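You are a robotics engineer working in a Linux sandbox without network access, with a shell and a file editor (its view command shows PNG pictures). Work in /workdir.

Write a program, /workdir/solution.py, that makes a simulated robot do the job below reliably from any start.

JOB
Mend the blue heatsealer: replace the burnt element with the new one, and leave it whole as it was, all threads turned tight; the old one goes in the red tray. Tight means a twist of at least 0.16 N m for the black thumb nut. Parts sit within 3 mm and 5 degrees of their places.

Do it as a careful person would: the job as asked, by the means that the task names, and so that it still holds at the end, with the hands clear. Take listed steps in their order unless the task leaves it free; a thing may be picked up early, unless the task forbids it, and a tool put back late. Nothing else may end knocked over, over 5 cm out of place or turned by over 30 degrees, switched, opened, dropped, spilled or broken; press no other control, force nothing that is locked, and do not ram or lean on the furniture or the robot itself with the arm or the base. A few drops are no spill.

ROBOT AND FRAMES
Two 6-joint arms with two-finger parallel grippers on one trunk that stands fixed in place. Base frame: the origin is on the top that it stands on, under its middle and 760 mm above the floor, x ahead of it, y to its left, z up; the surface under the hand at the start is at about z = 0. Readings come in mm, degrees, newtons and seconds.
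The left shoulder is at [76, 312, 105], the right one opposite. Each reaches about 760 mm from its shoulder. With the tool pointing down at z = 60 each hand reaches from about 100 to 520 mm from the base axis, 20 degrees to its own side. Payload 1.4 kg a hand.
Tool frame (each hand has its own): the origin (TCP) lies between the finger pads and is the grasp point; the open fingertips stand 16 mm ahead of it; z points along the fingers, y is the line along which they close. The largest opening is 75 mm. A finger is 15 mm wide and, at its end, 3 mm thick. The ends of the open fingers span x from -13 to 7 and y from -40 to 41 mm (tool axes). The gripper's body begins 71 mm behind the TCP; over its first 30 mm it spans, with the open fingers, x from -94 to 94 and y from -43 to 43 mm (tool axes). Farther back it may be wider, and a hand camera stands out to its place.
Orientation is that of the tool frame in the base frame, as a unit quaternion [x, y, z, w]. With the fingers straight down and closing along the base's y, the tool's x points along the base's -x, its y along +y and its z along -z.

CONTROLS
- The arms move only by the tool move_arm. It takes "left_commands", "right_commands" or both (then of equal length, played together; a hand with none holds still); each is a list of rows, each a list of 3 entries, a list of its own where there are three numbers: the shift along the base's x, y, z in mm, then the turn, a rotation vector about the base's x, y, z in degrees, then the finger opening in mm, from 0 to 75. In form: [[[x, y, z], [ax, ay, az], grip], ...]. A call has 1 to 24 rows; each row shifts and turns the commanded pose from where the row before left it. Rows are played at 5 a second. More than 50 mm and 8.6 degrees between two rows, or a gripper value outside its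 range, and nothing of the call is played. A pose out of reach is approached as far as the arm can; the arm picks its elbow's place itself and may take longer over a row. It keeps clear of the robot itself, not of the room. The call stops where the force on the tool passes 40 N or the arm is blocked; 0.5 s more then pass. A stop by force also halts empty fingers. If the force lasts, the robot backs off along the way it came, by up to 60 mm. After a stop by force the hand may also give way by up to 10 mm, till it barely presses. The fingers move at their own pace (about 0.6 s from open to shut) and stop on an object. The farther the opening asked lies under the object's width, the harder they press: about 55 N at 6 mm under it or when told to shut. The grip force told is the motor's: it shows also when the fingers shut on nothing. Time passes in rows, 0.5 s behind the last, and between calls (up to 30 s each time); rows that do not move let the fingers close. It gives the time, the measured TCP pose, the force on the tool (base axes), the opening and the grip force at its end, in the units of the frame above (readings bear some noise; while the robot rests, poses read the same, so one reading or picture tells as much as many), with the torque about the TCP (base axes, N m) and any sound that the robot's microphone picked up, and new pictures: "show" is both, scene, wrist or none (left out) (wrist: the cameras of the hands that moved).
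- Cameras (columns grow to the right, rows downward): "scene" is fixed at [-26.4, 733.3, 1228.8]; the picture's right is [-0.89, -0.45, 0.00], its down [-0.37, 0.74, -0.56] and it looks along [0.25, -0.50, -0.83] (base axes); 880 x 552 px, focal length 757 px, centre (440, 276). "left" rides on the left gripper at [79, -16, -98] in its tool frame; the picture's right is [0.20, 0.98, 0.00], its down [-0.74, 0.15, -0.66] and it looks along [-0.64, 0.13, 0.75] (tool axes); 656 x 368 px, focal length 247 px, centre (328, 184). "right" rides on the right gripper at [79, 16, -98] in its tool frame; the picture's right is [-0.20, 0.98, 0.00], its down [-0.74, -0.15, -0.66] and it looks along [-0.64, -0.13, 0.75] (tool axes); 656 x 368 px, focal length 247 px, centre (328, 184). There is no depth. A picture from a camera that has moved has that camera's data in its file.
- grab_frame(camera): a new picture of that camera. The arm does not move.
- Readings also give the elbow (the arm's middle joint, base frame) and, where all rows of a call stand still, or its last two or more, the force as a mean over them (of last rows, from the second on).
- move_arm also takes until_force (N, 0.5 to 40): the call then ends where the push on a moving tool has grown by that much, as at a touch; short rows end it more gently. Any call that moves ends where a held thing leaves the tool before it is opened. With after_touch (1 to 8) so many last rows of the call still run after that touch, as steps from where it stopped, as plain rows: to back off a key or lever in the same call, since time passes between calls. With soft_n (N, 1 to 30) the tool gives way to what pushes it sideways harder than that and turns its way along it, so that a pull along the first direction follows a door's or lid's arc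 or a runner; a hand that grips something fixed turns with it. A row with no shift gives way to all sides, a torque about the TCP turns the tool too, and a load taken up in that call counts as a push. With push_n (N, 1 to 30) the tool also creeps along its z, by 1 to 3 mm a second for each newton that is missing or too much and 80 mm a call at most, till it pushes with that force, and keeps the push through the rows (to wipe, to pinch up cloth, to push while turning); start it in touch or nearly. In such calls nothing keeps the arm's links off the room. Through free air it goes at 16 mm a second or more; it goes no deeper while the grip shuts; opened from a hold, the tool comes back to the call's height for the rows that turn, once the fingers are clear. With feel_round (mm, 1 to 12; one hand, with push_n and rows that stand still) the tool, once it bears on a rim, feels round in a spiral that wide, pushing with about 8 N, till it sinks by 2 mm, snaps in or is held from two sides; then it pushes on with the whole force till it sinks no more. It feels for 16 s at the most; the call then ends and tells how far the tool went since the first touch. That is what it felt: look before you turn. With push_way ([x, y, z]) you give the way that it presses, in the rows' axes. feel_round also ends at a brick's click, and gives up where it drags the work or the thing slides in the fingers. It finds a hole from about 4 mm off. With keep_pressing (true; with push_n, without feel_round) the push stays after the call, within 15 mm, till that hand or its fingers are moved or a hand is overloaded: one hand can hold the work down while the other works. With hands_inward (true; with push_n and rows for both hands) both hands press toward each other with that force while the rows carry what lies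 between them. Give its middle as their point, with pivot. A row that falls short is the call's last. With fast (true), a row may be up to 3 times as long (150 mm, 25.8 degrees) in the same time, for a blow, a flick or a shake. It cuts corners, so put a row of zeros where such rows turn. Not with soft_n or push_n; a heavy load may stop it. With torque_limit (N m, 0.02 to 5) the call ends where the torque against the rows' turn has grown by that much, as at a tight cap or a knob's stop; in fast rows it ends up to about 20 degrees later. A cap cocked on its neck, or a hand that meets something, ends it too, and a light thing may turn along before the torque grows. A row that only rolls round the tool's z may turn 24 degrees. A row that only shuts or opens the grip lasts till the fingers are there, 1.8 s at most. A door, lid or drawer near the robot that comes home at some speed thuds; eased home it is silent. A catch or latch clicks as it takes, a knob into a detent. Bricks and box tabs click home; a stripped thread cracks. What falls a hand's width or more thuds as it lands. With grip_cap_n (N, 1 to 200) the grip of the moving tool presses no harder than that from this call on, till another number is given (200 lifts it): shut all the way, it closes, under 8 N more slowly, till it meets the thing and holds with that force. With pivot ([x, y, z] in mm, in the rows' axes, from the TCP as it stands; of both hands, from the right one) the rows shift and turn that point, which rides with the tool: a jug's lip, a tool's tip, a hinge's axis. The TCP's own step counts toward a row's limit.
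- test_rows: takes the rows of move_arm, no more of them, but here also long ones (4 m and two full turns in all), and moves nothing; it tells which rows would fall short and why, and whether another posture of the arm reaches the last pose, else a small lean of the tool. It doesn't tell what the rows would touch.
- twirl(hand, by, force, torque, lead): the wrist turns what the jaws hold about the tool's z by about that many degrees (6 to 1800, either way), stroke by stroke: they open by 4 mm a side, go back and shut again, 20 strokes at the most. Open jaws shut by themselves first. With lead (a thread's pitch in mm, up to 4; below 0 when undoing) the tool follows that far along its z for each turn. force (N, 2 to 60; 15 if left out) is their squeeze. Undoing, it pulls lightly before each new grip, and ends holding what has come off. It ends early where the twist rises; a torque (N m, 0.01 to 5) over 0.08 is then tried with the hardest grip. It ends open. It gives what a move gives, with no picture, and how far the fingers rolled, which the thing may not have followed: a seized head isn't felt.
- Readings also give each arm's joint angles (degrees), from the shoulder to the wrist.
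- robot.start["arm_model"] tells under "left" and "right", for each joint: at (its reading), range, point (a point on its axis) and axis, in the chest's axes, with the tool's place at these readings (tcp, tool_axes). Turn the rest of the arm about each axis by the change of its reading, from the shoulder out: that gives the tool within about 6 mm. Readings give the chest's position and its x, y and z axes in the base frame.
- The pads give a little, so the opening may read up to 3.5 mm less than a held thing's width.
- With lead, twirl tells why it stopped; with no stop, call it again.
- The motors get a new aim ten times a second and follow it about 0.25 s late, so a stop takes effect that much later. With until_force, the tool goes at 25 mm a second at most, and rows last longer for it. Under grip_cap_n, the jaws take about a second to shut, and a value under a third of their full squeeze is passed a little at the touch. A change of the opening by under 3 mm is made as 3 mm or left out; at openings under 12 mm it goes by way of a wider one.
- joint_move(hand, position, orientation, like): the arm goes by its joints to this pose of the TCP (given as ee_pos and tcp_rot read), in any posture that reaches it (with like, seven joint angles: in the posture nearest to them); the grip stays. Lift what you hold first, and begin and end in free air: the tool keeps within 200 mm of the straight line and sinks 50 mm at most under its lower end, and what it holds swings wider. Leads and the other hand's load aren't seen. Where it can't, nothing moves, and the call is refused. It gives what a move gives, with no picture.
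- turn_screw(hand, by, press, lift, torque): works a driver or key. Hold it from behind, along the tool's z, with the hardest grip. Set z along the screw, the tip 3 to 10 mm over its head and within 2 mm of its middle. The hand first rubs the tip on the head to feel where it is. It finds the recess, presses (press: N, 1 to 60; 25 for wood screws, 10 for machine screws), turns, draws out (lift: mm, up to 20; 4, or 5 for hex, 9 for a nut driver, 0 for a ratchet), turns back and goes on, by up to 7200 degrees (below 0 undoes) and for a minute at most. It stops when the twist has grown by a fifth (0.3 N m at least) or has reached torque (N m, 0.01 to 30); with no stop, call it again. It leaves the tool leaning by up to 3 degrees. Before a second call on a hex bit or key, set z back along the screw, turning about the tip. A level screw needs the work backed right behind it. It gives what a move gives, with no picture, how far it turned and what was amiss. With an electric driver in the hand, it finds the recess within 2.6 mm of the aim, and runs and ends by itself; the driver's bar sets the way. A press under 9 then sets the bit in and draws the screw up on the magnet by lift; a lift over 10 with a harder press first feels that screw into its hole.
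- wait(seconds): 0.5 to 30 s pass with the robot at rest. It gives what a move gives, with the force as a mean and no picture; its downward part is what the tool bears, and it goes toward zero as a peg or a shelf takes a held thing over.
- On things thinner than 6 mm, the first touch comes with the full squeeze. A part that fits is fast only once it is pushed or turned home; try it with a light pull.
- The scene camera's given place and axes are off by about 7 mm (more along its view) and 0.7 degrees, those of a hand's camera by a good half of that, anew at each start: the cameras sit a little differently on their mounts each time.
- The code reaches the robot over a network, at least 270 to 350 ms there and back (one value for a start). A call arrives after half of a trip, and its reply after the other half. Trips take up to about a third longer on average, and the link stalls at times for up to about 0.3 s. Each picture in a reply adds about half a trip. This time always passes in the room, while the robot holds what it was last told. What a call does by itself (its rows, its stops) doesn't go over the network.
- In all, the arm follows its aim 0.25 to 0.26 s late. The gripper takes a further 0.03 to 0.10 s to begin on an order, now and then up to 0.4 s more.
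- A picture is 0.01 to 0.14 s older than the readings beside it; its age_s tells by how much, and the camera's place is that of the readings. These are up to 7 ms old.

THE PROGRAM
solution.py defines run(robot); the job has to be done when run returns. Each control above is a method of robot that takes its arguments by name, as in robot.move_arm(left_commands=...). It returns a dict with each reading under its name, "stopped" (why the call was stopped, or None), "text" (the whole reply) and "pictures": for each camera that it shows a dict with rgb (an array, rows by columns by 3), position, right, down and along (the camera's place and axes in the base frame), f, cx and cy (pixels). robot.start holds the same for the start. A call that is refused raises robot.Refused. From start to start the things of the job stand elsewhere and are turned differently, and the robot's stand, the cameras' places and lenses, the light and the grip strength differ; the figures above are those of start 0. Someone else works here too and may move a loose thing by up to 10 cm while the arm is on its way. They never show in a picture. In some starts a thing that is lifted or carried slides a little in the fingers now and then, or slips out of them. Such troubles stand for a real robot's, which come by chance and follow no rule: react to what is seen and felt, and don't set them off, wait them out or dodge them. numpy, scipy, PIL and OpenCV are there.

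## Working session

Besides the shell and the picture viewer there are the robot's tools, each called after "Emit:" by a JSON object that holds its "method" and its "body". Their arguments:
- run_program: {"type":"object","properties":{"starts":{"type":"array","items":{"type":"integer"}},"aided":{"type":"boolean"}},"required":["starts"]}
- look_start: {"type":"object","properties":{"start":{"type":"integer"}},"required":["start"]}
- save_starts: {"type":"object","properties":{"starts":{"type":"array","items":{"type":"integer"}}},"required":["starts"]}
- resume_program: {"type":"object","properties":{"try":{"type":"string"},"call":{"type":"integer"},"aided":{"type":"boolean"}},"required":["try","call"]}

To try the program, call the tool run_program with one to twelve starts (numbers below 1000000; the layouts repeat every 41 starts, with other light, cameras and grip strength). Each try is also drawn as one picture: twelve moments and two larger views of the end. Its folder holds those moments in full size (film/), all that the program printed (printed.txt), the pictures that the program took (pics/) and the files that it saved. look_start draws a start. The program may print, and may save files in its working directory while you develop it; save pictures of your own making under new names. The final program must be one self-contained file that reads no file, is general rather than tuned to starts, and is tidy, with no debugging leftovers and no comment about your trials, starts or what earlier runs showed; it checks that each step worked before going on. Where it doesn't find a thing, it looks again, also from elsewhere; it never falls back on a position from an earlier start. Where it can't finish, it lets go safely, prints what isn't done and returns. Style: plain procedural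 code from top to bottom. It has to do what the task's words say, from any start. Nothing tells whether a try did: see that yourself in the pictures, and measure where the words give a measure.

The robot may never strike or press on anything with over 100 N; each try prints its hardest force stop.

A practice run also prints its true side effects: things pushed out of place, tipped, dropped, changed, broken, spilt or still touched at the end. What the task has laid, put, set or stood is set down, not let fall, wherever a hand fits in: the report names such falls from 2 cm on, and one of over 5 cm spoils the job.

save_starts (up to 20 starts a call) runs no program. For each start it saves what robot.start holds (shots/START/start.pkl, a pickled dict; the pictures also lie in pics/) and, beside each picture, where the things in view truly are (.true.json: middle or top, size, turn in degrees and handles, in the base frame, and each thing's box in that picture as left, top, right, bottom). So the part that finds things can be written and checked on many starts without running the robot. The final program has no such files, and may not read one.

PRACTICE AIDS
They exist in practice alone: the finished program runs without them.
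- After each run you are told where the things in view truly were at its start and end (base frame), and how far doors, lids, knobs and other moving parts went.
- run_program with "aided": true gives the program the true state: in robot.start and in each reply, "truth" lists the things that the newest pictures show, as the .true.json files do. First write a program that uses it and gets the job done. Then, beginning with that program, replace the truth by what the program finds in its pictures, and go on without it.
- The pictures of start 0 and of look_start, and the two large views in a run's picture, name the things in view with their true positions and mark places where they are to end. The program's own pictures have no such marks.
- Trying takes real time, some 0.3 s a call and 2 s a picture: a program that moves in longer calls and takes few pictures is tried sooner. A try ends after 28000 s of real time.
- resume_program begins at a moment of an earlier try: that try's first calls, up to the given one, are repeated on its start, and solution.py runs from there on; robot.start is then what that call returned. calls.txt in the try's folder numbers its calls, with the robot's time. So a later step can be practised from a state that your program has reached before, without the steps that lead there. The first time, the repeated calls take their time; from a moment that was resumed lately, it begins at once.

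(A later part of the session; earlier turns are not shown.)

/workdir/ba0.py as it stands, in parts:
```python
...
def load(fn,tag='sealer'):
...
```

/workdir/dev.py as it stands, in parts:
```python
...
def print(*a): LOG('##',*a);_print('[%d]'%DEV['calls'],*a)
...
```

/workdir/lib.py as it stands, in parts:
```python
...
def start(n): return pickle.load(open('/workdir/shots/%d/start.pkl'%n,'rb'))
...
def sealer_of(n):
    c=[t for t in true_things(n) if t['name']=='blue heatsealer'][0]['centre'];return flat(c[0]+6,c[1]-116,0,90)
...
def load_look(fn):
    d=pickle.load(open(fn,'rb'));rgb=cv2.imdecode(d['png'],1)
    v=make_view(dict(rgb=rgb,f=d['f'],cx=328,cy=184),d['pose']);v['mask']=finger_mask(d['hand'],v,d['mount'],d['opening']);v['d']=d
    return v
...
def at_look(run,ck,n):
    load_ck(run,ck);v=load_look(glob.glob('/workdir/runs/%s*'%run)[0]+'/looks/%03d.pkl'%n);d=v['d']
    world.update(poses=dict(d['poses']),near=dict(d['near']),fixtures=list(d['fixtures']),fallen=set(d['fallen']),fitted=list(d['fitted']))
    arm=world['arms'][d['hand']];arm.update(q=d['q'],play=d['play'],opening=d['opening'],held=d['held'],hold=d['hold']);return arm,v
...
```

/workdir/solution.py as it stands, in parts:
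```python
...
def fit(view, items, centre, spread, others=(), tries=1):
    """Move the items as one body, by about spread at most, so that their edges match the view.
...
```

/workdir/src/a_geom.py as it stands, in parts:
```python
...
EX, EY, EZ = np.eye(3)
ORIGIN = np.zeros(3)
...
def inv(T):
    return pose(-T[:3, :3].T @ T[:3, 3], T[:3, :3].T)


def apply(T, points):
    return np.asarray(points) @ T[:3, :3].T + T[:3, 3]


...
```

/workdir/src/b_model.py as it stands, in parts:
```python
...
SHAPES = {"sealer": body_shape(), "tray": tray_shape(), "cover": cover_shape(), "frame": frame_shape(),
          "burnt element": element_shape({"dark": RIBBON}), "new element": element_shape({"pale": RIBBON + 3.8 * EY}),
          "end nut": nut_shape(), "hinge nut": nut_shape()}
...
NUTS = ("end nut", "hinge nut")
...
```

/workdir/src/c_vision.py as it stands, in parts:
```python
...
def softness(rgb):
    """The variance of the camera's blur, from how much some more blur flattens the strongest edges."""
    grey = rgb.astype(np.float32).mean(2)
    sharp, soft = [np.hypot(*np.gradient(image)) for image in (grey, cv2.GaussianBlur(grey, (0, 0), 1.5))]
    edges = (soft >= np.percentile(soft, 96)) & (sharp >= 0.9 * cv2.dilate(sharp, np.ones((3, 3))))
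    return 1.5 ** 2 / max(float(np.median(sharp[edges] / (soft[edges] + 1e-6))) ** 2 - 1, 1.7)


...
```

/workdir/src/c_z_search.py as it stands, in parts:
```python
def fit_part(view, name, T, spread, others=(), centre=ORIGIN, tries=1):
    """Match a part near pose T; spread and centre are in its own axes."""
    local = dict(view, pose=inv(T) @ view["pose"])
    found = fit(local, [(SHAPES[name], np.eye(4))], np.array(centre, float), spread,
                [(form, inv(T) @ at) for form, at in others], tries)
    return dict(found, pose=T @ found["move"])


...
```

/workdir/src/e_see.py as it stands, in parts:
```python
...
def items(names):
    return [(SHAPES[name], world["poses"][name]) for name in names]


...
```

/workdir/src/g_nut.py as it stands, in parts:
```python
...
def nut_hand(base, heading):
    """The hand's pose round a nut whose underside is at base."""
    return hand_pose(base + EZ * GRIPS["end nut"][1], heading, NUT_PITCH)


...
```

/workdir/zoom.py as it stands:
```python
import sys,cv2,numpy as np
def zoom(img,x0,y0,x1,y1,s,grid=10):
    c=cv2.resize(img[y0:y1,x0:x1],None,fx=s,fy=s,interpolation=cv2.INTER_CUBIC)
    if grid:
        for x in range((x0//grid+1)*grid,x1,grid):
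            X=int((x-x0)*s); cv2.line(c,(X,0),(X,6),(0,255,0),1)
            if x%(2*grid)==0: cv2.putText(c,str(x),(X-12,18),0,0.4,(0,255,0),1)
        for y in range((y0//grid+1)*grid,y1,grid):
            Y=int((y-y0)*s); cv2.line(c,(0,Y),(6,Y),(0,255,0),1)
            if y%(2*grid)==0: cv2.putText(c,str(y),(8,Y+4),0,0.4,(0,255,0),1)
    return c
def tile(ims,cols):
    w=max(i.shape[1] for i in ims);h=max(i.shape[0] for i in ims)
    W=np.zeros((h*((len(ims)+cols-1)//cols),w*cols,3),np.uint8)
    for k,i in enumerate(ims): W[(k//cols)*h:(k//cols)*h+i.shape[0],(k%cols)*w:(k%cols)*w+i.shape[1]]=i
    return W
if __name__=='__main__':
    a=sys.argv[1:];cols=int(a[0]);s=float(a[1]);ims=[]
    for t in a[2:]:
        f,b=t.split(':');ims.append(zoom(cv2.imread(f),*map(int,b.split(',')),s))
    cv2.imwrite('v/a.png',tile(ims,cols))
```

View /workdir/v/a.png

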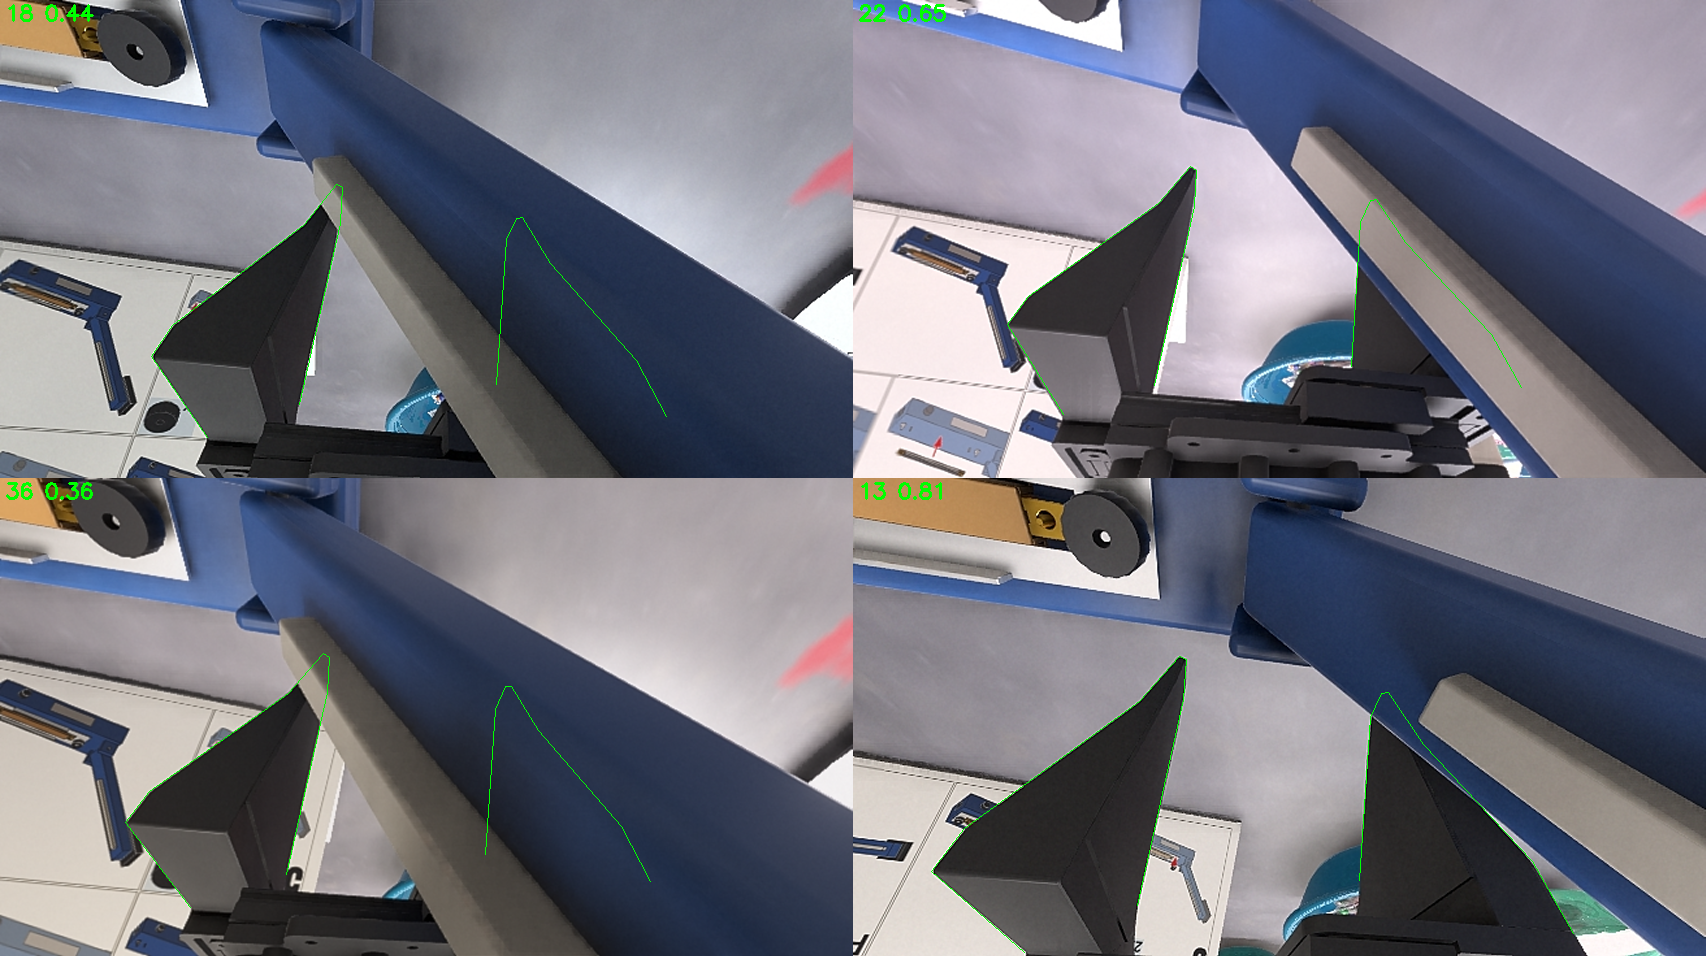

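```bash
cd /workdir && awk '/===== fit the cover/,/===== fit the frame/' runs/021_start22/log.txt | cut -c1-210 | head -120
```

```text
[258|524] ===== fit the cover
[258|524]   grip cover x -45 pitch 20 at (38.9 100.0 0.3|-0.1 -0.1 -0.2)
[258|524]   plan 4
[260|530]   look 49 sealer sp 1.9 [-0.6  0.  -0.  -0.1 -0.   0.1] 0.86 n232
[260|530]     check cover True 0.93 n163 (38.9 100.2 0.3|-0.1 -0.2 -0.1) [([250.0, 128.0, 5.0], -90.0, 0)]
[262|533]   look 50 sealer sp 1.7 [ 0.2 -0.2 -0.4 -0.2  0.1 -0. ] 0.87 n206
[262|533]     check cover True 0.91 n155 (38.7 100.2 0.4|-0.0 -0.2 -0.2) [([250.0, 128.0, 5.0], -90.0, 0)]
[267|540]   look 51 sealer sp 2.0 [ 0.3  0.  -0.1  0.1 -0.1 -0. ] 0.87 n199
[267|540]     held cover 0.97 n98 (39.0 98.5 8.7|0.1 -0.0 -0.2) slid [-0.4 -0.2  0.9  0.   0.   0.2] [([252.0, 129.0, 13.0], -90.0, 0)]
[267|540]   took cover opening 16.4 {7 calls}
[268|545]   carried to (0.0 -0.7 73.5|0.0 0.0 -0.1) at (0.3 -0.7 84.7|-0.3 -0.0 -0.1) {1 calls}
[270|547]   look 52 sealer sp 1.9 [ 0.   0.1  0.1  0.   0.1 -0. ] 0.87 n160
[270|547]     held cover 0.87 n87 (-1.1 -1.6 73.3|0.5 -2.0 -0.3) slid [ 0.1  0.  -0.   0.2 -0.  -0. ] [([352.0, 88.0, 78.0], -90.0, 2)]
[274|552]       creep True want [ 0.1 -0.6  9.  -0.1 -0.8 16. ] got [ 0.2 -0.2  8.4  0.  -0.1 15.4] F [-0.1  1.   0.7] {4 calls}
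[275|554]   look 53 sealer sp 1.9 [ 0.1  0.2 -0.3  0.   0.2 -0.1] 0.83 n150
[275|554]     held cover 0.86 n85 (-0.5 0.3 70.5|0.2 -2.2 -0.1) slid [-0.  -0.   0.1  0.2 -0.  -0. ] [([350.0, 89.0, 75.0], -90.0, 2)]
[276|555]       creep True want [ 0.1 -0.6  9.  -0.1 -0.8 16. ] got [ 0.  -0.4  9.  -0.1 -0.5 15.5] F [ 0.9  0.3 -1.3] {1 calls}
[279|558]       creep False want [ 0.1 -0.6  6.7 -0.1 -0.8 13.7] got [ 0.8 -1.4  8.1  0.6 -2.  15.7] F [ 1.1  1.8 -0.6] {3 calls}
[282|562]       creep False want [ 0.1 -0.6  4.3 -0.1 -0.8 11.3] got [ 0.6 -1.5  7.6  0.4 -1.8 15.9] F [-1.6 -1.4  1.6] {3 calls}
[285|565]       creep False want [ 0.1 -0.6  2.  -0.1 -0.8  9. ] got [ 0.8 -1.3  7.2  0.6 -1.4 15.4] F [-0.5 -0.4  5.6] {3 calls}
[286|566]   look 54 sealer sp 1.9 [-0.1  0.9 -0.9 -0.   0.3  0.1] 0.89 n159
[286|566]     held cover 0.86 n89 (0.3 -1.9 71.7|-0.3 -2.8 -0.2) slid [ 0.2 -0.  -0.2  0.1  0.  -0.1] [([352.0, 90.0, 77.0], -90.0, 3)]
[289|570]       creep False want [ 0.1  0.6  1.  -0.1  0.4  8. ] got [ 1.2 -1.3  5.7  1.  -2.1 13.6] F [-0.3  0.9  5.4] {3 calls}
[292|573]       creep False want [ 0.1 -1.8  1.  -0.1 -2.   8. ] got [ 1.1 -1.9  5.4  1.  -2.4 13.4] F [-0.8  0.1  7.3] {3 calls}
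[295|576]       creep False want [ 1.3 -0.6  1.   1.1 -0.8  8. ] got [ 1.5 -1.5  5.4  1.3 -2.2 13.2] F [ 0.1 -2.2  6.1] {3 calls}
[298|580]       creep False want [-1.1 -0.6  1.  -1.3 -0.8  8. ] got [ 1.2 -2.   5.1  1.  -2.5 13.8] F [0.6 0.8 5.3] {3 calls}
[301|583]       creep False want [ 0.1  1.6  1.  -0.1  1.4  8. ] got [ 1.5 -1.2  4.7  1.3 -2.1 13. ] F [ 0.1 -0.9  6.3] {3 calls}
[304|586]       creep False want [ 0.1 -2.8  1.  -0.1 -3.   8. ] got [ 1.9 -2.5  5.5  1.6 -2.3 14.2] F [-1.  -0.3  1.7] {3 calls}
[307|589]       creep False want [ 2.3 -0.6  1.   2.1 -0.8  8. ] got [ 2.4 -1.8  5.3  2.2 -2.6 13.9] F [-1.6 -1.4  4.4] {3 calls}
[310|592]       creep False want [-2.1 -0.6  1.  -2.3 -0.8  8. ] got [ 1.3 -2.8  5.2  1.  -2.3 14.9] F [0.6 1.8 4.8] {3 calls}
[310|592]   sink (2.0, 9.0) False {34 calls}
[312|595]   look 55 sealer sp 1.9 [0.1 0.4 0.2 0.  0.3 0.1] 0.92 n170
[312|595]     held cover 0.88 n84 (-0.3 -2.5 74.2|0.0 0.3 -0.4) slid [-0.6 -0.  -1.8  0.2  2.7 -0.1] [([353.0, 90.0, 79.0], -90.0, 1)]
[317|601]       creep True want [ 0.1 -0.6  9.  -0.1 -0.8 16. ] got [-0.3 -1.   9.6 -0.5 -1.5 16.7] F [-0.4  1.1  0.3] {5 calls}
[318|602]   look 56 sealer sp 2.0 [ 0.2  0.3  0.3 -0.   0.1 -0. ] 0.90 n170
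[318|602]     held cover 0.88 n86 (-0.7 -1.2 72.8|0.2 -2.4 -0.2) slid [ 0.  -0.   0.   0.1  0.  -0. ] [([351.0, 89.0, 78.0], -90.0, 2)]
[323|608]       creep True want [ 0.1 -0.6  9.  -0.1 -0.8 16. ] got [ 0.1 -0.8  9.8 -0.  -1.2 16.6] F [ 1.6 -0.1  0.1] {5 calls}
[326|612]       creep False want [ 0.1 -0.6  6.7 -0.1 -0.8 13.7] got [ 0.6 -1.4  7.6  0.4 -1.9 15.1] F [1.1 1.6 3.6] {3 calls}
[329|615]       creep False want [ 0.1 -0.6  4.3 -0.1 -0.8 11.3] got [ 0.5 -1.4  7.   0.3 -1.8 15.1] F [-0.6  0.6  5.2] {3 calls}
[332|618]       creep False want [ 0.1 -0.6  2.  -0.1 -0.8  9. ] got [ 0.5 -1.2  6.3  0.3 -2.  14.5] F [-0.5 -1.1  5.8] {3 calls}
[333|619]   look 57 sealer sp 1.9 [-0.3  0.5 -0.8 -0.1  0.2  0. ] 0.88 n163
[333|619]     held cover 0.74 n76 (1.7 -2.0 71.6|-0.3 -2.8 -0.2) slid [1.7 0.  0.2 0.2 0.  0.1] [([352.0, 90.0, 76.0], -90.0, 2)]
[336|623]       creep False want [ 0.1  0.6  1.  -0.1  0.4  8. ] got [ 1.6 -1.6  7.4  1.4 -2.  17. ] F [ 0.2 -0.2  4.8] {3 calls}
[339|626]       creep False want [ 0.1 -1.8  1.  -0.1 -2.   8. ] got [ 2.2 -2.1  6.1  2.  -2.4 14.6] F [-0.7  1.6  8.3] {3 calls}
[342|630]       creep False want [ 1.3 -0.6  1.   1.1 -0.8  8. ] got [ 2.4 -1.9  6.   2.2 -2.1 14.5] F [-1.2 -0.5  4.6] {3 calls}
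[345|633]       creep False want [-1.1 -0.6  1.  -1.3 -0.8  8. ] got [ 1.8 -2.5  6.1  1.6 -1.5 15.6] F [-0.7  0.1  3.8] {3 calls}
[348|636]       creep False want [ 0.1  1.6  1.  -0.1  1.4  8. ] got [ 2.1 -1.6  5.7  1.9 -1.7 14.9] F [1.1 0.7 5.1] {3 calls}
[351|639]       creep False want [ 0.1 -2.8  1.  -0.1 -3.   8. ] got [ 2.2 -2.4  6.   2.  -2.5 14.4] F [-1.  1.  7.] {3 calls}
[354|642]       creep False want [ 2.3 -0.6  1.   2.1 -0.8  8. ] got [ 2.9 -2.   5.6  2.8 -2.5 13.4] F [-0.1 -1.   7.6] {3 calls}
[357|646]       creep False want [-2.1 -0.6  1.  -2.3 -0.8  8. ] got [ 1.8 -2.3  5.7  1.5 -2.1 16.4] F [-0.3  0.5  6.7] {3 calls}
[357|646]   sink (2.0, 9.0) False {34 calls}
[359|649]   look 58 sealer sp 2.0 [-0.1  0.6  0.5 -0.   0.2  0. ] 0.89 n168
[359|649]     held cover 0.79 n79 (-1.5 -1.9 74.5|0.2 -0.2 -0.2) slid [-2.2 -0.1 -1.6 -0.1  2.2 -0.1] [([352.0, 89.0, 79.0], -90.0, 0)]
[371|662]       creep True want [ 0.1 -0.6  9.  -0.1 -0.8 16. ] got [ 0.4 -1.4  9.3  0.3 -1.6 16.4] F [-0.1 -0.4  0. ] {12 calls}
[372|664]   look 59 sealer sp 2.0 [-0.2 -0.1  0.3 -0.   0.  -0. ] 0.83 n159
[372|664]     held cover 0.75 n77 (0.4 -1.8 72.7|-0.0 -2.4 -0.2) slid [ 0. -0. -0. -0.  0. -0.] [([352.0, 90.0, 77.0], -90.0, 2)]
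[379|672]       creep True want [ 0.1 -0.6  9.  -0.1 -0.8 16. ] got [-0.2 -0.8  9.5 -0.3 -1.  16.5] F [ 0.8  1.  -0.4] {7 calls}
[382|675]       creep False want [ 0.1 -0.6  6.7 -0.1 -0.8 13.7] got [ 0.7 -2.   7.8  0.5 -2.5 15.5] F [0.1 0.8 1.7] {3 calls}
[385|678]       creep False want [ 0.1 -0.6  4.3 -0.1 -0.8 11.3] got [ 0.9 -2.   7.3  0.7 -2.3 15.2] F [0.9 0.1 5.8] {3 calls}
[388|681]       creep False want [ 0.1 -0.6  2.  -0.1 -0.8  9. ] got [ 1.1 -2.3  6.8  0.9 -2.7 14.7] F [ 0.3 -0.7  6.5] {3 calls}
[389|682]   look 60 sealer sp 1.9 [ 0.2  0.4 -0.5 -0.1  0.1  0.1] 0.85 n158
[389|682]     held cover 0.73 n76 (1.0 -2.5 71.4|-0.3 -2.7 -0.1) slid [ 0.2  0.1  0.2 -0.  -0.   0.1] [([353.0, 91.0, 76.0], -90.0, 2)]
[392|686]       creep False want [ 0.1  0.6  1.  -0.1  0.4  8. ] got [ 1.7 -2.3  7.   1.5 -3.2 16.1] F [1.1 0.4 5.1] {3 calls}
[395|690]       creep False want [ 0.1 -1.8  1.  -0.1 -2.   8. ] got [ 1.3 -2.6  6.4  1.  -3.  15.7] F [-1.8 -0.4  5.8] {3 calls}
[398|693]       creep False want [ 1.3 -0.6  1.   1.1 -0.8  8. ] got [ 2.  -2.1  7.   1.8 -2.5 14.9] F [ 0.  -0.8  4.8] {3 calls}
[401|696]       creep False want [-1.1 -0.6  1.  -1.3 -0.8  8. ] got [ 1.9 -2.9  6.6  1.6 -3.5 15.6] F [-0.1  0.1  7.1] {3 calls}
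[404|699]       creep False want [ 0.1  1.6  1.  -0.1  1.4  8. ] got [ 2.5 -2.2  6.6  2.2 -3.5 15.2] F [-0.3 -0.3  6. ] {3 calls}
[407|702]       creep False want [ 0.1 -2.8  1.  -0.1 -3.   8. ] got [ 2.4 -3.2  6.4  2.2 -3.7 15.6] F [0.1 0.9 7.5] {3 calls}
[410|706]       creep False want [ 2.3 -0.6  1.   2.1 -0.8  8. ] got [ 3.  -2.7  6.7  2.8 -3.5 14.6] F [ 0.7 -0.7  7.9] {3 calls}
[413|709]       creep False want [-2.1 -0.6  1.  -2.3 -0.8  8. ] got [ 2.1 -3.2  6.5  1.8 -3.2 17. ] F [1.3 0.5 5.9] {3 calls}
[413|709]   sink (2.0, 9.0) False {34 calls}
[413|709] ## trouble: the cover does not go on
[414|714]   carried to (40.0 100.0 0.0|0.0 0.0 0.0) at (40.3 99.1 14.5|-0.0 -0.3 -0.2) {1 calls}
[415|715]   look 61 sealer sp 2.1 [ 0.1  0.2 -0.4  0.1 -0.2  0. ] 0.82 n204
[415|715]     held cover 0.96 n93 (39.2 99.3 13.7|-0.1 0.8 -0.2) slid [-0.9 -0.  -0.6 -0.1  1.1  0. ] [([251.0, 130.0, 18.0], -90.0, 1)]
[420|724]   look 62 sealer sp 2.0 [ 0.  -0.3  0.4 -0.   0.  -0.1] 0.85 n228
[420|724]     check cover True 0.98 n163 (42.7 99.4 0.7|-0.1 -0.2 -0.7) [([251.0, 132.0, 5.0], -91.0, 0)]
[420|724]   grip cover x -45 pitch 20 at (42.7 99.4 0.7|-0.1 -0.2 -0.7)
[422|727]   look 63 sealer sp 1.9 [-0.8  0.1  0.2 -0.  -0.1 -0.1] 0.90 n233
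[422|727]     check cover True 0.92 n169 (44.3 99.1 0.2|-0.4 -0.0 -0.8) [([251.0, 132.0, 5.0], -91.0, 0)]
[424|730]   look 64 sealer sp 1.9 [ 0.1 -0.3  0.  -0.   0.1  0. ] 0.87 n213
[424|730]     check cover True 0.84 n147 (44.1 99.2 0.2|-0.2 0.0 -0.8) [([251.0, 132.0, 5.0], -91.0, 0)]
[428|736]   look 65 sealer sp 1.9 [ 0.   0.2 -0.2  0.  -0.2  0. ] 0.88 n207
[428|736]     held cover 0.89 n93 (43.8 98.2 7.1|0.1 0.4 -0.9) slid [-0.4 -0.3  0.8 -0.1  0.   0.1] [([252.0, 132.0, 12.0], -91.0, 0)]
[428|736]   took cover opening 16.4 {6 calls}
[429|741]   carried to (0.0 -0.7 73.5|0.0 0.0 -0.1) at (-0.3 -0.8 82.3|0.0 0.0 -0.1) {1 calls}
[431|744]   look 66 sealer sp 1.9 [0.1 0.5 0.2 0.  0.2 0. ] 0.86 n160
[431|744]     held cover 0.86 n85 (-0.5 0.4 72.4|0.2 -1.8 0.0) slid [ 0.2  0.  -0.1  0.   0.  -0. ] [([350.0, 88.0, 78.0], -90.0, 2)]
[432|746]       creep True want [ 0.1 -0.6  9.  -0.1 -0.8 16. ] got [-0.7 -0.6  9.8 -0.9 -1.2 16.4] F [ 0.  -0.7 -0.8] {1 calls}
[433|747]   look 67 sealer sp 1.7 [ 0.2  0.2 -0.1 -0.   0.2 -0.1] 0.89 n159
[433|747]     held cover 0.86 n84 (-2.4 -0.9 73.3|0.2 -2.2 -0.2) slid [-1.3  0.   0.1  0.2 -0.  -0. ] [([351.0, 87.0, 78.0], -90.0, 2)]
[447|763]       creep False want [ 0.1 -0.6  9.  -0.1 -0.8 16. ] got [ 0.1 -1.2  8.6 -0.  -1.5 15.5] F [-0.3 -1.1 -1.6] {14 calls}
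[450|766]       creep False want [ 0.1 -0.6  6.7 -0.1 -0.8 13.7] got [ 0.4 -1.2  7.7  0.3 -1.5 15. ] F [-0.1  0.5  1.5] {3 calls}
[453|769]       creep False want [ 0.1 -0.6  4.3 -0.1 -0.8 11.3] got [ 0.5 -1.3  7.5  0.3 -1.7 14.9] F [0.6 1.2 2.6] {3 calls}
[456|772]       creep False want [ 0.1 -0.6  2.  -0.1 -0.8  9. ] got [ 0.3 -1.2  6.8  0.2 -1.5 14.7] F [-0.2 -0.2  5.4] {3 calls}
[457|773]   look 68 sealer sp 1.9 [-0.1  0.4 -0.6 -0.   0.2  0.1] 0.87 n150
[457|773]     held cover 0.85 n83 (1.1 -1.7 70.7|-0.2 -2.0 -0.2) slid [ 1.1 -0.  -0.6  0.1  0.7 -0.1] [([352.0, 90.0, 76.0], -90.0, 2)]
[460|777]       creep False want [ 0.1  0.6  1.  -0.1  0.4  8. ] got [ 1.1 -1.6  7.1  0.9 -2.1 15.7] F [ 0.4 -0.5  5.5] {3 calls}
[463|780]       creep False want [ 0.1 -1.8  1.  -0.1 -2.   8. ] got [ 1.4 -1.6  6.9  1.2 -1.7 15.4] F [-2.1 -0.5  4.5] {3 calls}
[466|784]       creep False want [ 1.3 -0.6  1.   1.1 -0.8  8. ] got [ 1.8 -1.3  7.   1.6 -2.5 15.3] F [-0.4  0.   5.1] {3 calls}
[469|787]       creep False want [-1.1 -0.6  1.  -1.3 -0.8  8. ] got [ 1.7 -2.1  4.8  1.5 -2.5 13.7] F [0.7 1.  7.9] {3 calls}
[472|790]       creep False want [ 0.1  1.6  1.  -0.1  1.4  8. ] got [ 1.9 -1.4  4.5  1.7 -2.  13.6] F [-0.4 -0.7  6. ] {3 calls}
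[475|793]       creep False want [ 0.1 -2.8  1.  -0.1 -3.   8. ] got [ 3.8 -3.7  4.7  3.6 -3.8 13.8] F [-0.7  0.7  5.2] {3 calls}
[478|796]       creep False want [ 2.3 -0.6  1.   2.1 -0.8  8. ] got [ 4.3 -3.2  4.8  4.  -3.5 13.7] F [-0.3 -1.7  5.9] {3 calls}
[481|799]       creep False want [-2.1 -0.6  1.  -2.3 -0.8  8. ] got [ 3.1 -3.7  4.7  2.8 -3.8 14.8] F [0.  1.  3.5] {3 calls}
[481|799]   sink (2.0, 9.0) False {34 calls}
[483|802]   look 69 sealer sp 1.9 [ 0.2  0.4  0.4 -0.   0.3 -0. ] 0.94 n169
[483|802]     held cover 0.87 n83 (-2.1 -1.5 71.6|0.2 0.9 0.2) slid [-1.8  0.1 -1.8  0.2  3.   0. ] [([352.0, 88.0, 76.0], -90.0, 1)]
[491|811]       creep True want [ 0.1 -0.6  9.  -0.1 -0.8 16. ] got [-0.2 -1.1  9.  -0.3 -1.7 16.6] F [-1.  -2.  -1.3] {8 calls}
[492|812]   look 70 sealer sp 1.9 [ 0.4  0.2  0.1  0.   0.1 -0. ] 0.88 n164
[492|812]     held cover 0.83 n84 (-0.3 -1.0 72.7|0.2 -2.5 -0.2) slid [ 0.  -0.  -0.   0.1  0.   0. ] [([351.0, 90.0, 78.0], -90.0, 2)]
[496|818]       creep True want [ 0.1 -0.6  9.  -0.1 -0.8 16. ] got [-0.1 -0.7  8.6 -0.2 -1.1 15.6] F [ 0.5 -0.8 -0.6] {4 calls}
[499|821]       creep False want [ 0.1 -0.6  6.7 -0.1 -0.8 13.7] got [ 0.4 -1.7  7.9  0.2 -2.3 15.2] F [1.3 0.9 2.4] {3 calls}
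[502|824]       creep False want [ 0.1 -0.6  4.3 -0.1 -0.8 11.3] got [ 0.4 -1.5  7.3  0.3 -1.9 14.9] F [-0.7 -1.5  2.3] {3 calls}
[505|827]       creep False want [ 0.1 -0.6  2.  -0.1 -0.8  9. ] got [ 0.4 -1.8  7.2  0.2 -2.2 14.8] F [-0.4  0.5  6.1] {3 calls}
[506|828]   look 71 sealer sp 1.9 [-0.   0.4 -0.4 -0.   0.1  0.1] 0.87 n161
[506|828]     held cover 0.79 n83 (0.1 -2.2 71.3|-0.2 -2.6 -0.2) slid [ 0.1 -0.   0.   0.1  0.  -0. ] [([352.0, 90.0, 76.0], -90.0, 2)]
[509|832]       creep False want [ 0.1  0.6  1.  -0.1  0.4  8. ] got [ 0.9 -1.6  6.8  0.7 -2.4 15.3] F [-0.1 -0.3  6.1] {3 calls}
[512|835]       creep False want [ 0.1 -1.8  1.  -0.1 -2.   8. ] got [ 0.7 -1.9  6.6  0.5 -2.1 14.4] F [-1.7 -0.4  5.1] {3 calls}
[515|838]       creep False want [ 1.3 -0.6  1.   1.1 -0.8  8. ] got [ 0.7 -1.6  6.7  0.5 -2.  14.7] F [ 0.4 -1.5  6.6] {3 calls}
```

```bash
cd /workdir && for r in runs/021_*; do echo "$r: $(grep -E '=====|  sink |trouble' $r/log.txt | sed -E 's/^\[[0-9]+\|[0-9]+\] +//; s/===== (fit the new |fit the |screw the )/\n   /; s/=====.*//; s/sink \(([-0-9.]+), ([-0-9.]+)\) (T|F)[a-z]+ \{([0-9]+) calls\}/\3\4/; s/## trouble:/!!/' | tr '\n' ' ' | sed 's/  */ /g')"; done
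```

```text
runs/021_start0:  element T10 T6 F36 F34 T26 {4s cpu} T10 T10 !! the right hand cannot reach where it has to T10 T10 T10 !! the new element does not sit right F34 T7 T10 F35 T8 T10 F34 !! the new element does not go on T7 T10 F35 F34 T6 T9 F35 !! the new element does not go on T8 T10 F34 T7 T8 F35 T10 T8 F36 !! the new element does not go on T10 T7 checkpoint(str(i));LOG(' 
runs/021_start1:  !! the hinge nut slipped out of the fingers element T6 T6 T8 cover T10 T10 T4 frame T9 T8 T14 end nut on T6 T1 hinge nut on T15 T4 
runs/021_start10:  element T6 T8 T6 cover T5 T6 T4 frame T7 T8 T13 end nut on T7 T2 hinge nut on T6 T4 
runs/021_start18:  element T9 T6 T9 cover T5 T6 T2 frame T10 T9 T11 end nut on T6 T2 hinge nut on T23 T4 
runs/021_start2:  element T6 T7 T6 cover T6 T7 T4 frame T9 T10 T11 end nut on T7 T2 hinge nut on T31 T4 
runs/021_start22:  element T7 T9 T6 cover F34 F34 F34 !! the cover does not go on F34 F34 F34 !! the cover does not go on T9 T6 T2 frame T7 T9 T14 end nut on T7 T4 hinge nut on T7 T2 
runs/021_start3:  element T7 T9 T8 cover T8 T8 T4 frame T10 T10 T11 end nut on T5 T3 hinge nut on !! the hinge nut slipped out of the fingers T8 T4 
runs/021_start4:  element T8 T7 T9 cover F34 T10 T7 T2 frame T6 T10 T16 end nut on T9 T4 hinge nut on T8 T4 
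runs/021_start5:  !! the hinge nut slipped out of the fingers element T7 T6 T8 cover T6 T10 T2 frame !! the frame slipped out of the fingers T10 T9 T12 end nut on T7 T1 hinge nut on T7 T11 
runs/021_start6:  element T10 T7 T8 cover T6 T8 T4 frame T5 T9 T7 end nut on F34 T6 T3 hinge nut on T7 T3 
runs/021_start7:  element T10 T7 F35 F34 !! the right hand cannot reach where it has to !! the new element slipped out of the fingers T7 T8 T9 !! the new element does not sit right F34 T33 {4s cpu} !! the right hand cannot reach where it has to T10 T8 T10 !! the new element does not sit right T10 T9 F35 F34 T10 T10 F37 !! the new element does not go on F34 T14 T10 T10 !! the new element does not sit right !! the right hand cannot reach where it has to 
runs/021_start9:  element T7 T9 T8 cover F34 T10 T8 T4 frame T10 T7 T12 end nut on T6 T3 hinge nut on F36 F34 F32 !! the hinge nut does not go on T9 T4 
```

```bash
cd /workdir && awk '/===== screw the hinge/,/does not go on/' runs/021_start9/log.txt | cut -c1-200 | head -60
```

```text
[514|954] ===== screw the hinge nut on
[515|958]   span -69 51
[515|958]   grip hinge nut x 0 pitch 10 at (186.3 95.4 -0.7|-0.3 0.5 -170.2)
[515|958]   plan 4
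[518|969]   look 85 sealer sp 2.2 [ 1.7  1.2  0.5 -0.2  0.3  0.2] 0.75 n132
[518|969]     check hinge nut True 0.86 n57 (186.0 95.6 -1.1|-0.5 0.7 -170.2) [([254.0, 126.0, 8.0], -86.0, 0), ([350.0, -176.0, 73.0], -33.0, 0)]
[520|972]   look 86 sealer sp 1.9 [ 0.2 -0.5 -0.2  0.   0.3 -0.1] 0.73 n109
[520|972]     check hinge nut True 0.82 n56 (185.6 95.4 -1.2|-0.6 0.9 -170.2) [([254.0, 126.0, 8.0], -86.0, 0), ([350.0, -176.0, 73.0], -33.0, 0)]
[524|978]   look 87 sealer sp 1.9 [-1.  -0.9 -0.4 -0.2  0.2 -0.1] 0.79 n93
[524|978]     held hinge nut 0.87 n37 (182.2 93.4 8.3|0.2 -0.3 -170.1) slid [ 1.5  0.3 -0.1 -0.   0.  -0. ] [([256.0, 124.0, 18.0], -87.0, 1), ([350.0, -176.0, 73.0], -33.0, 0)]
[524|978]   took hinge nut opening 24.8 {6 calls}
[526|987]   carried to (114.0 0.0 83.5|0.0 0.0 -99.3) at (112.7 0.4 91.1|0.1 0.2 -99.4) {2 calls}
[528|989]   look 88 sealer sp 2.1 [-0.3  0.2  0.5 -0.1 -0.2 -0.1] 0.86 n439
[528|989]     held hinge nut 0.79 n33 (114.0 0.0 80.7|0.4 0.6 -99.3) slid [ 1.   0.3 -0.8  0.   0.  -0. ] [([347.0, 52.0, 92.0], -16.0, 1), ([350.0, -176.0, 73.0], -33.0, 0)]
[530|992]       creep True want [ 0.8 -1.  14.  -0.8  1.  14. ] got [ 0.6 -0.9 14.9 -1.1  1.1 14.9] F [-1.1  1.2 -0.2] {2 calls}
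[531|993]   look 89 sealer sp 1.9 [-0.1 -0.1 -0.1 -0.  -0.1 -0. ] 0.89 n449
[531|993]     held hinge nut 0.77 n32 (114.2 -0.2 79.8|0.0 -0.1 -99.3) slid [ 0.2  0.1 -0.2  0.1  0.   0. ] [([347.0, 52.0, 91.0], -16.0, 0), ([350.0, -176.0, 73.0], -33.0, 0)]
[531|993]       creep True want [ 0.8 -1.  14.  -0.8  1.  14. ] got [ 1.  -1.2 14.8 -0.6  0.8 14.8] F [-1.2  0.  -0.2]
[534|997]       creep False want [ 0.8 -1.  11.7 -0.8  1.  11.7] got [ 0.7 -1.6 12.1 -1.   0.3 12.1] F [0.4 0.6 1.3] {3 calls}
[536|999]       creep True want [ 0.8 -1.   9.3 -0.8  1.   9.3] got [ 0.7 -0.4  9.5 -1.   1.6  9.5] F [ 0.9 -0.1  2.7] {2 calls}
[539|1002]       creep False want [ 0.8 -1.   7.  -0.8  1.   7. ] got [ 0.4 -0.2  9.  -1.3  1.8  9. ] F [ 0.8 -0.4  5.9] {3 calls}
[540|1004]   look 90 sealer sp 1.8 [-0.4 -0.8 -0.1 -0.  -0.1 -0.2] 0.90 n429
[540|1004]     held hinge nut 0.79 n33 (114.3 0.5 74.3|-0.1 -0.1 -99.3) slid [-0.1  0.   0.1  0.1 -0.   0. ] [([346.0, 53.0, 86.0], -16.0, 0), ([350.0, -176.0, 73.0], -33.0, 0)]
[543|1008]       creep False want [ 2.  -1.2  6.   0.3  0.8  6. ] got [ 1.6 -1.1  9.1 -0.1  0.9  9.1] F [-1.  -0.1  7.5] {3 calls}
[544|1009]   look 91 sealer sp 1.6 [ 0.4  0.4 -0.1  0.1 -0.   0.1] 0.85 n419
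[544|1009]     held hinge nut 0.83 n34 (114.3 0.3 74.2|-0.3 -0.4 -99.4) slid [-0. -0.  0.  0. -0. -0.] [([346.0, 53.0, 86.0], -16.0, 1), ([350.0, -176.0, 73.0], -33.0, 0)]
[547|1012]       creep False want [-0.3 -0.8  6.  -2.   1.2  6. ] got [ 0.7 -0.2  9.2 -0.9  1.8  9.2] F [ 0.  -0.2  5.8] {3 calls}
[548|1014]   look 92 sealer sp 1.8 [-0.5 -0.1 -0.2  0.  -0.  -0. ] 0.91 n432
[548|1014]     held hinge nut 0.83 n34 (114.0 0.4 74.5|0.1 -0.2 -99.2) slid [-0.  -0.   0.1  0.  -0.  -0. ] [([346.0, 52.0, 86.0], -16.0, 0), ([350.0, -176.0, 73.0], -33.0, 0)]
[551|1018]       creep False want [ 0.6 -2.2  6.  -1.  -0.2  6. ] got [ 0.8 -1.   9.1 -0.9  1.   9.1] F [ 1.1 -0.4  6.6] {3 calls}
[552|1019]   look 93 sealer sp 1.6 [ 0.1  0.1 -0.3  0.1 -0.   0.1] 0.90 n433
[552|1019]     held hinge nut 0.76 n31 (113.8 0.1 74.3|-0.1 -0.0 -99.3) slid [-0.  0.  0.  0.  0.  0.] [([346.0, 52.0, 86.0], -16.0, 0), ([350.0, -176.0, 73.0], -33.0, 0)]
[555|1022]       creep False want [ 1.   0.2  6.  -0.6  2.2  6. ] got [ 0.6 -0.8  9.6 -1.1  1.2  9.5] F [ 0.  -0.2  4.8] {3 calls}
[558|1026]       creep False want [ 3.  -1.3  6.   1.3  0.6  6. ] got [ 1.6 -1.7  9.4 -0.1  0.2  9.4] F [-1.5  0.5  2.9] {3 calls}
[561|1029]       creep False want [-1.3 -0.6  6.  -3.   1.3  6. ] got [ 0.4 -0.5  9.4 -1.3  1.4  9.4] F [2.1 0.4 7.6] {3 calls}
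[564|1032]       creep False want [ 0.5 -3.2  6.  -1.2 -1.2  6. ] got [ 0.7 -1.2  9.3 -1.   0.8  9.3] F [-1.4  0.   5. ] {3 calls}
[567|1036]       creep False want [ 1.2  1.2  6.  -0.5  3.2  6. ] got [ 0.5 -0.9  9.7 -1.2  1.1  9.6] F [ 1.2 -0.8  6.6] {3 calls}
[567|1036]   sink (7.0, 7.0) False {36 calls}
[569|1038]   look 94 sealer sp 1.8 [-0.2  0.2  0.2 -0.1  0.   0. ] 0.89 n458
[569|1038]     held hinge nut 0.86 n35 (112.4 -1.5 84.1|0.1 -0.0 -99.0) slid [-0.1  0.   0.1  0.  -0.   0. ] [([348.0, 50.0, 95.0], -16.0, 0), ([350.0, -176.0, 73.0], -33.0, 0)]
[571|1041]       creep True want [ 0.8 -1.  14.  -0.8  1.  14. ] got [ 1.2 -1.7 13.8 -0.5  0.3 13.8] F [ 1.7 -1.5  0. ] {2 calls}
[572|1042]   look 95 sealer sp 1.7 [ 0.3  0.2  0.2 -0.1 -0.   0.1] 0.88 n440
[572|1042]     held hinge nut 0.76 n31 (114.4 -0.8 78.0|0.3 0.3 -99.4) slid [ 0.2 -0.  -0.2  0.   0.  -0. ] [([347.0, 53.0, 89.0], -16.0, 0), ([350.0, -176.0, 73.0], -33.0, 0)]
[585|1057]       creep True want [ 0.8 -1.  14.  -0.8  1.  14. ] got [ 1.2 -0.8 14.2 -0.4  1.2 14.2] F [ 0.3 -0.6  1.7] {13 calls}
[588|1060]       creep False want [ 0.8 -1.  11.7 -0.8  1.  11.7] got [-0.2 -2.7 11.9 -1.8 -0.7 11.8] F [ 0.9 -0.6  0. ] {3 calls}
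[590|1063]       creep True want [ 0.8 -1.   9.3 -0.8  1.   9.3] got [ 1.1 -1.4  9.8 -0.6  0.6  9.8] F [ 2.4 -1.4  1.4] {2 calls}
[593|1066]       creep False want [ 0.8 -1.   7.  -0.8  1.   7. ] got [ 1.1 -1.3  9.4 -0.6  0.6  9.4] F [ 1.  -1.   4.4] {3 calls}
[594|1067]   look 96 sealer sp 1.8 [-0.1  0.  -0.   0.1 -0.1  0. ] 0.88 n428
[594|1067]     held hinge nut 0.81 n33 (114.2 -0.2 74.5|0.0 -0.1 -99.3) slid [-0.2 -0.   0.1  0.  -0.  -0. ] [([347.0, 52.0, 86.0], -16.0, 0), ([350.0, -176.0, 73.0], -33.0, 0)]
[597|1071]       creep False want [ 2.  -1.2  6.   0.3  0.8  6. ] got [ 1.  -1.4  9.4 -0.7  0.6  9.3] F [ 0.3 -1.1  3.6] {3 calls}
[600|1074]       creep False want [-0.3 -0.8  6.  -2.   1.2  6. ] got [ 0.5 -1.2  9.2 -1.2  0.7  9.2] F [-0.3  1.2  5.1] {3 calls}
[601|1075]   look 97 sealer sp 1.7 [-0.1 -0.5 -0.2  0.1 -0.  -0.1] 0.87 n432
[601|1075]     held hinge nut 0.83 n34 (114.0 -0.4 74.4|-0.2 -0.2 -99.2) slid [-0.  0.  0.  0.  0.  0.] [([347.0, 52.0, 86.0], -16.0, 1), ([350.0, -176.0, 73.0], -33.0, 0)]
[604|1079]       creep False want [ 0.6 -2.2  6.  -1.  -0.2  6. ] got [ 1.2 -1.4  9.5 -0.4  0.6  9.4] F [-2.1  0.9  5.3] {3 calls}
[607|1082]       creep False want [ 1.   0.2  6.  -0.6  2.2  6. ] got [ 0.5 -0.8  9.6 -1.2  1.1  9.5] F [-0.1  0.8  1.4] {3 calls}
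[610|1085]       creep False want [ 3.  -1.3  6.   1.3  0.6  6. ] got [ 1.3 -1.5  9.3 -0.4  0.4  9.2] F [-1.2 -0.1  4.9] {3 calls}
[613|1089]       creep False want [-1.3 -0.6  6.  -3.   1.3  6. ] got [ 0.  -0.7  9.2 -1.7  1.3  9.2] F [0.6 0.8 4.7] {3 calls}
[616|1092]       creep False want [ 0.5 -3.2  6.  -1.2 -1.2  6. ] got [ 0.4 -1.4  9.2 -1.2  0.5  9.2] F [-0.1  0.3  6.3] {3 calls}
[619|1095]       creep False want [ 1.2  1.2  6.  -0.5  3.2  6. ] got [ 0.1 -1.2  9.3 -1.5  0.8  9.2] F [ 1.  -0.3  3.7] {3 calls}
[619|1095]   sink (7.0, 7.0) False {34 calls}
```

```bash
cd /workdir && cat t13.py; echo ------; cat t12.py
```

```text
from lib import *
r=5.6
for n in (1,2,24,25,26,27,32,33):
    v=load_look('runs/014_start0/looks/%03d.pkl'%n);S=v['d']['poses']['sealer']
    its=[(SHAPES[k],v['d']['poses'][k]) for k in ['sealer']+v['d']['fitted']]
    f=fit(v,its,v['pose'][:3,3],np.array([8,8,8,2,2,2.])/(1 if n in(1,24) else 3),tries=3);S=f['move']@S
    out=[]
    for x in np.arange(180,200,.5):
        e=np.r_[line((x-r,34.5,10),(x-r,34.5,54.4),EX,EY,r,3),line((x-r,-34,10),(x-r,34,10),EX,-EZ,r,3),line((x-r,-34,54.4),(x-r,34,54.4),EX,EZ,r,3),line((x-r,-34.5,10),(x-r,-34.5,54.4),EX,-EY,r,3)]
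        P,t,ok=outline(e,S,v['pose'][:3,3]);ok&=in_picture(v,P)
        if ok.sum()<4: continue
        P,t=P[ok],t[ok];al=unit(project(v,P+.1*t)-project(v,P));s,_=profiles(v['image'],project(v,P),np.c_[al[:,1],-al[:,0]],1)
        out.append((np.linalg.norm(s[:,s.shape[1]//2],axis=1).mean().round(1),x,ok.sum()))
    print(n,round(f['share'],2),sorted(out)[::-1][:3])
------
from lib import *
ims=[]
for run,n in (('018_start0',44),('018_start0',46),('018_start0',49),('018_start8',46),('018_start22',47),('018_start6',47)):
    arm,v=at_look(run,6,n);sight_sealer(arm,v);print(arm['held'])
    if arm['held']: sight_held(arm,v)
    b=(240,0,420,260)
    im=big(v,2.8,b).copy()
    if arm['held']: dots(im,v,[(SHAPES['new element'],world['poses']['new element'])],s=2.8,off=b[:2])
    ims.append(im)
cv2.imwrite('v/a.png',tile(ims,3))
```

```bash
cd /workdir && cat > t16.py <<'E'
from lib import *
import lib
for run in sorted(glob.glob('runs/021_*')):
    n0=int(run.split('start')[1]);St=sealer_of(n0);out={}
    cks=[k for k in (3,'end') if os.path.exists(run+'/ck_%s.pkl'%k)]
    for fn in sorted(glob.glob(run+'/looks/*.pkl')):
        d=pickle.load(open(fn,'rb'))
        if d['held'] not in NUTS: continue
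        arm,v=at_look(os.path.basename(run)+'/../'+os.path.basename(run),3,int(fn[-7:-4])) if False else (None,load_look(fn))
        P=d['poses'];S=P['sealer'];names=['sealer']+d['fitted']
        tool=v['pose']@inv(d['mount'])
        f=fit(v,[(SHAPES[k],P[k]) for k in names],tool[:3,3],np.array([2,2,2,.6,.6,.6]),[(SHAPES[k],T) for k,T in P.items() if k not in names],1)
        if f['count']<250: continue
        tool=inv(f['move'])@tool;v['pose']=tool@d['mount']
        hold=inv(nut_hand(ORIGIN,0));T=tool@hold
        g=fit_part(v,d['held'],T,[6,.6,4,.8,.05,.4],[(SHAPES[k],X) for k,X in P.items() if k!=d['held']],apply(inv(hold),12*EZ),3)
        c=apply(St@inv(S)@g['pose'],8*EZ)
        tr=[np.array(t['centre']) for t in d['truth'] if t['name']=='black thumb nut']
        if not tr: continue
        t=min(tr,key=lambda t:np.linalg.norm(t-c))
        if np.linalg.norm(t-c)>12: continue
        R=(St@inv(S)@T)[:3,:3]
        out.setdefault(d['hand'],[]).append(np.r_[(c-t)@R,(apply(St@inv(S)@T,8*EZ)-t)@R,g['share']])
    for h,o in out.items():
        o=np.array(o);print(n0,h,len(o),'soft %.1f'%softness(start(n0)['pictures'][h]['rgb']),'fit err',o[:,:3].mean(0).round(1),o[:,:3].std(0).round(1),'nominal err',o[:,3:6].mean(0).round(1),'share %.2f'%o[:,6].mean())
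E
python t16.py
```

```text
0 right 2 soft 1.1 fit err [0.  0.2 0.1] [0.4 0.3 0. ] nominal err [-0.6  0.5 -0.8] share 0.91
1 right 7 soft 0.4 fit err [-0.   0.3  0.2] [0.2 0.3 0.5] nominal err [ 1.   0.5 -1. ] share 0.94
1 left 5 soft 0.8 fit err [0.1 0.1 0.1] [0.3 0.3 0.4] nominal err [ 0.5 -0.  -0.7] share 0.92
10 right 6 soft 0.4 fit err [ 0.1 -0.1 -0.1] [0.5 0.2 0.4] nominal err [ 0.5  0.2 -1. ] share 0.97
10 left 4 soft 0.4 fit err [ 0.  -0.4  0.8] [0.3 0.4 0.5] nominal err [ 0.7 -0.6 -0.8] share 0.98
18 right 6 soft 0.4 fit err [-0.6  0.   0.2] [0.3 0.4 0.2] nominal err [-0.2  0.3 -0.6] share 0.98
18 left 5 soft 0.3 fit err [-1.1 -1.8  0.9] [0.7 0.2 0.7] nominal err [-0.9 -2.  -1.5] share 0.49
2 right 7 soft 0.3 fit err [-0.3  0.6  0.5] [0.4 0.3 0.5] nominal err [ 1.2  0.7 -0.4] share 0.95
2 left 6 soft 0.9 fit err [-0.8  0.4  0.6] [0.3 0.2 0.3] nominal err [ 0.1  0.2 -1.5] share 0.96
22 right 7 soft 0.5 fit err [-0.7  0.   0.3] [0.6 0.4 0.3] nominal err [-1.1  0.2  1.9] share 0.98
22 left 4 soft 0.4 fit err [-0.3 -0.7  0.5] [0.3 0.1 0.1] nominal err [ 0.4 -0.9 -1.2] share 0.96
3 right 7 soft 0.3 fit err [-0.1  0.2  0.2] [0.5 0.3 0.3] nominal err [ 0.9  0.4 -0.1] share 0.99
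3 left 4 soft 0.6 fit err [-0.3 -0.2  0.4] [0.2 0.3 0.2] nominal err [-0.4 -0.3 -1.9] share 0.96
4 right 7 soft 0.5 fit err [-0.3 -0.1  0.2] [0.2 0.2 0.5] nominal err [-0.1  0.2 -1. ] share 0.98
4 left 4 soft 0.5 fit err [-0.4 -0.6  0.3] [0.5 0.2 0.5] nominal err [ 0.6 -0.9 -1.2] share 0.91
5 right 7 soft 0.3 fit err [-0.6  0.2  0.2] [0.2 0.4 0.5] nominal err [ 0.5  0.4 -1.2] share 0.99
5 left 5 soft 0.9 fit err [-0.6 -0.1  0.3] [0.5 0.2 0.6] nominal err [ 2.8 -0.3  3.3] share 0.87
6 right 10 soft 0.5 fit err [-0.6  0.1  0.1] [0.4 0.3 0.6] nominal err [ 0.1  0.4 -1.4] share 0.96
6 left 4 soft 0.4 fit err [-1.  -0.5  1.1] [0.2 0.2 0.1] nominal err [-0.6 -0.6  0.3] share 0.93
7 right 2 soft 1.0 fit err [-0.   0.3  0.5] [0.1 0.2 0.3] nominal err [ 0.4  0.6 -1. ] share 0.98
9 right 6 soft 0.6 fit err [-0.  -0.1  0.1] [0.3 0.5 0.3] nominal err [ 0.5  0.2 -1.4] share 0.97
9 left 18 soft 0.9 fit err [ 0.1 -0.3  0. ] [0.4 0.4 0.3] nominal err [ 0.4 -0.6 -1.9] share 0.87
```

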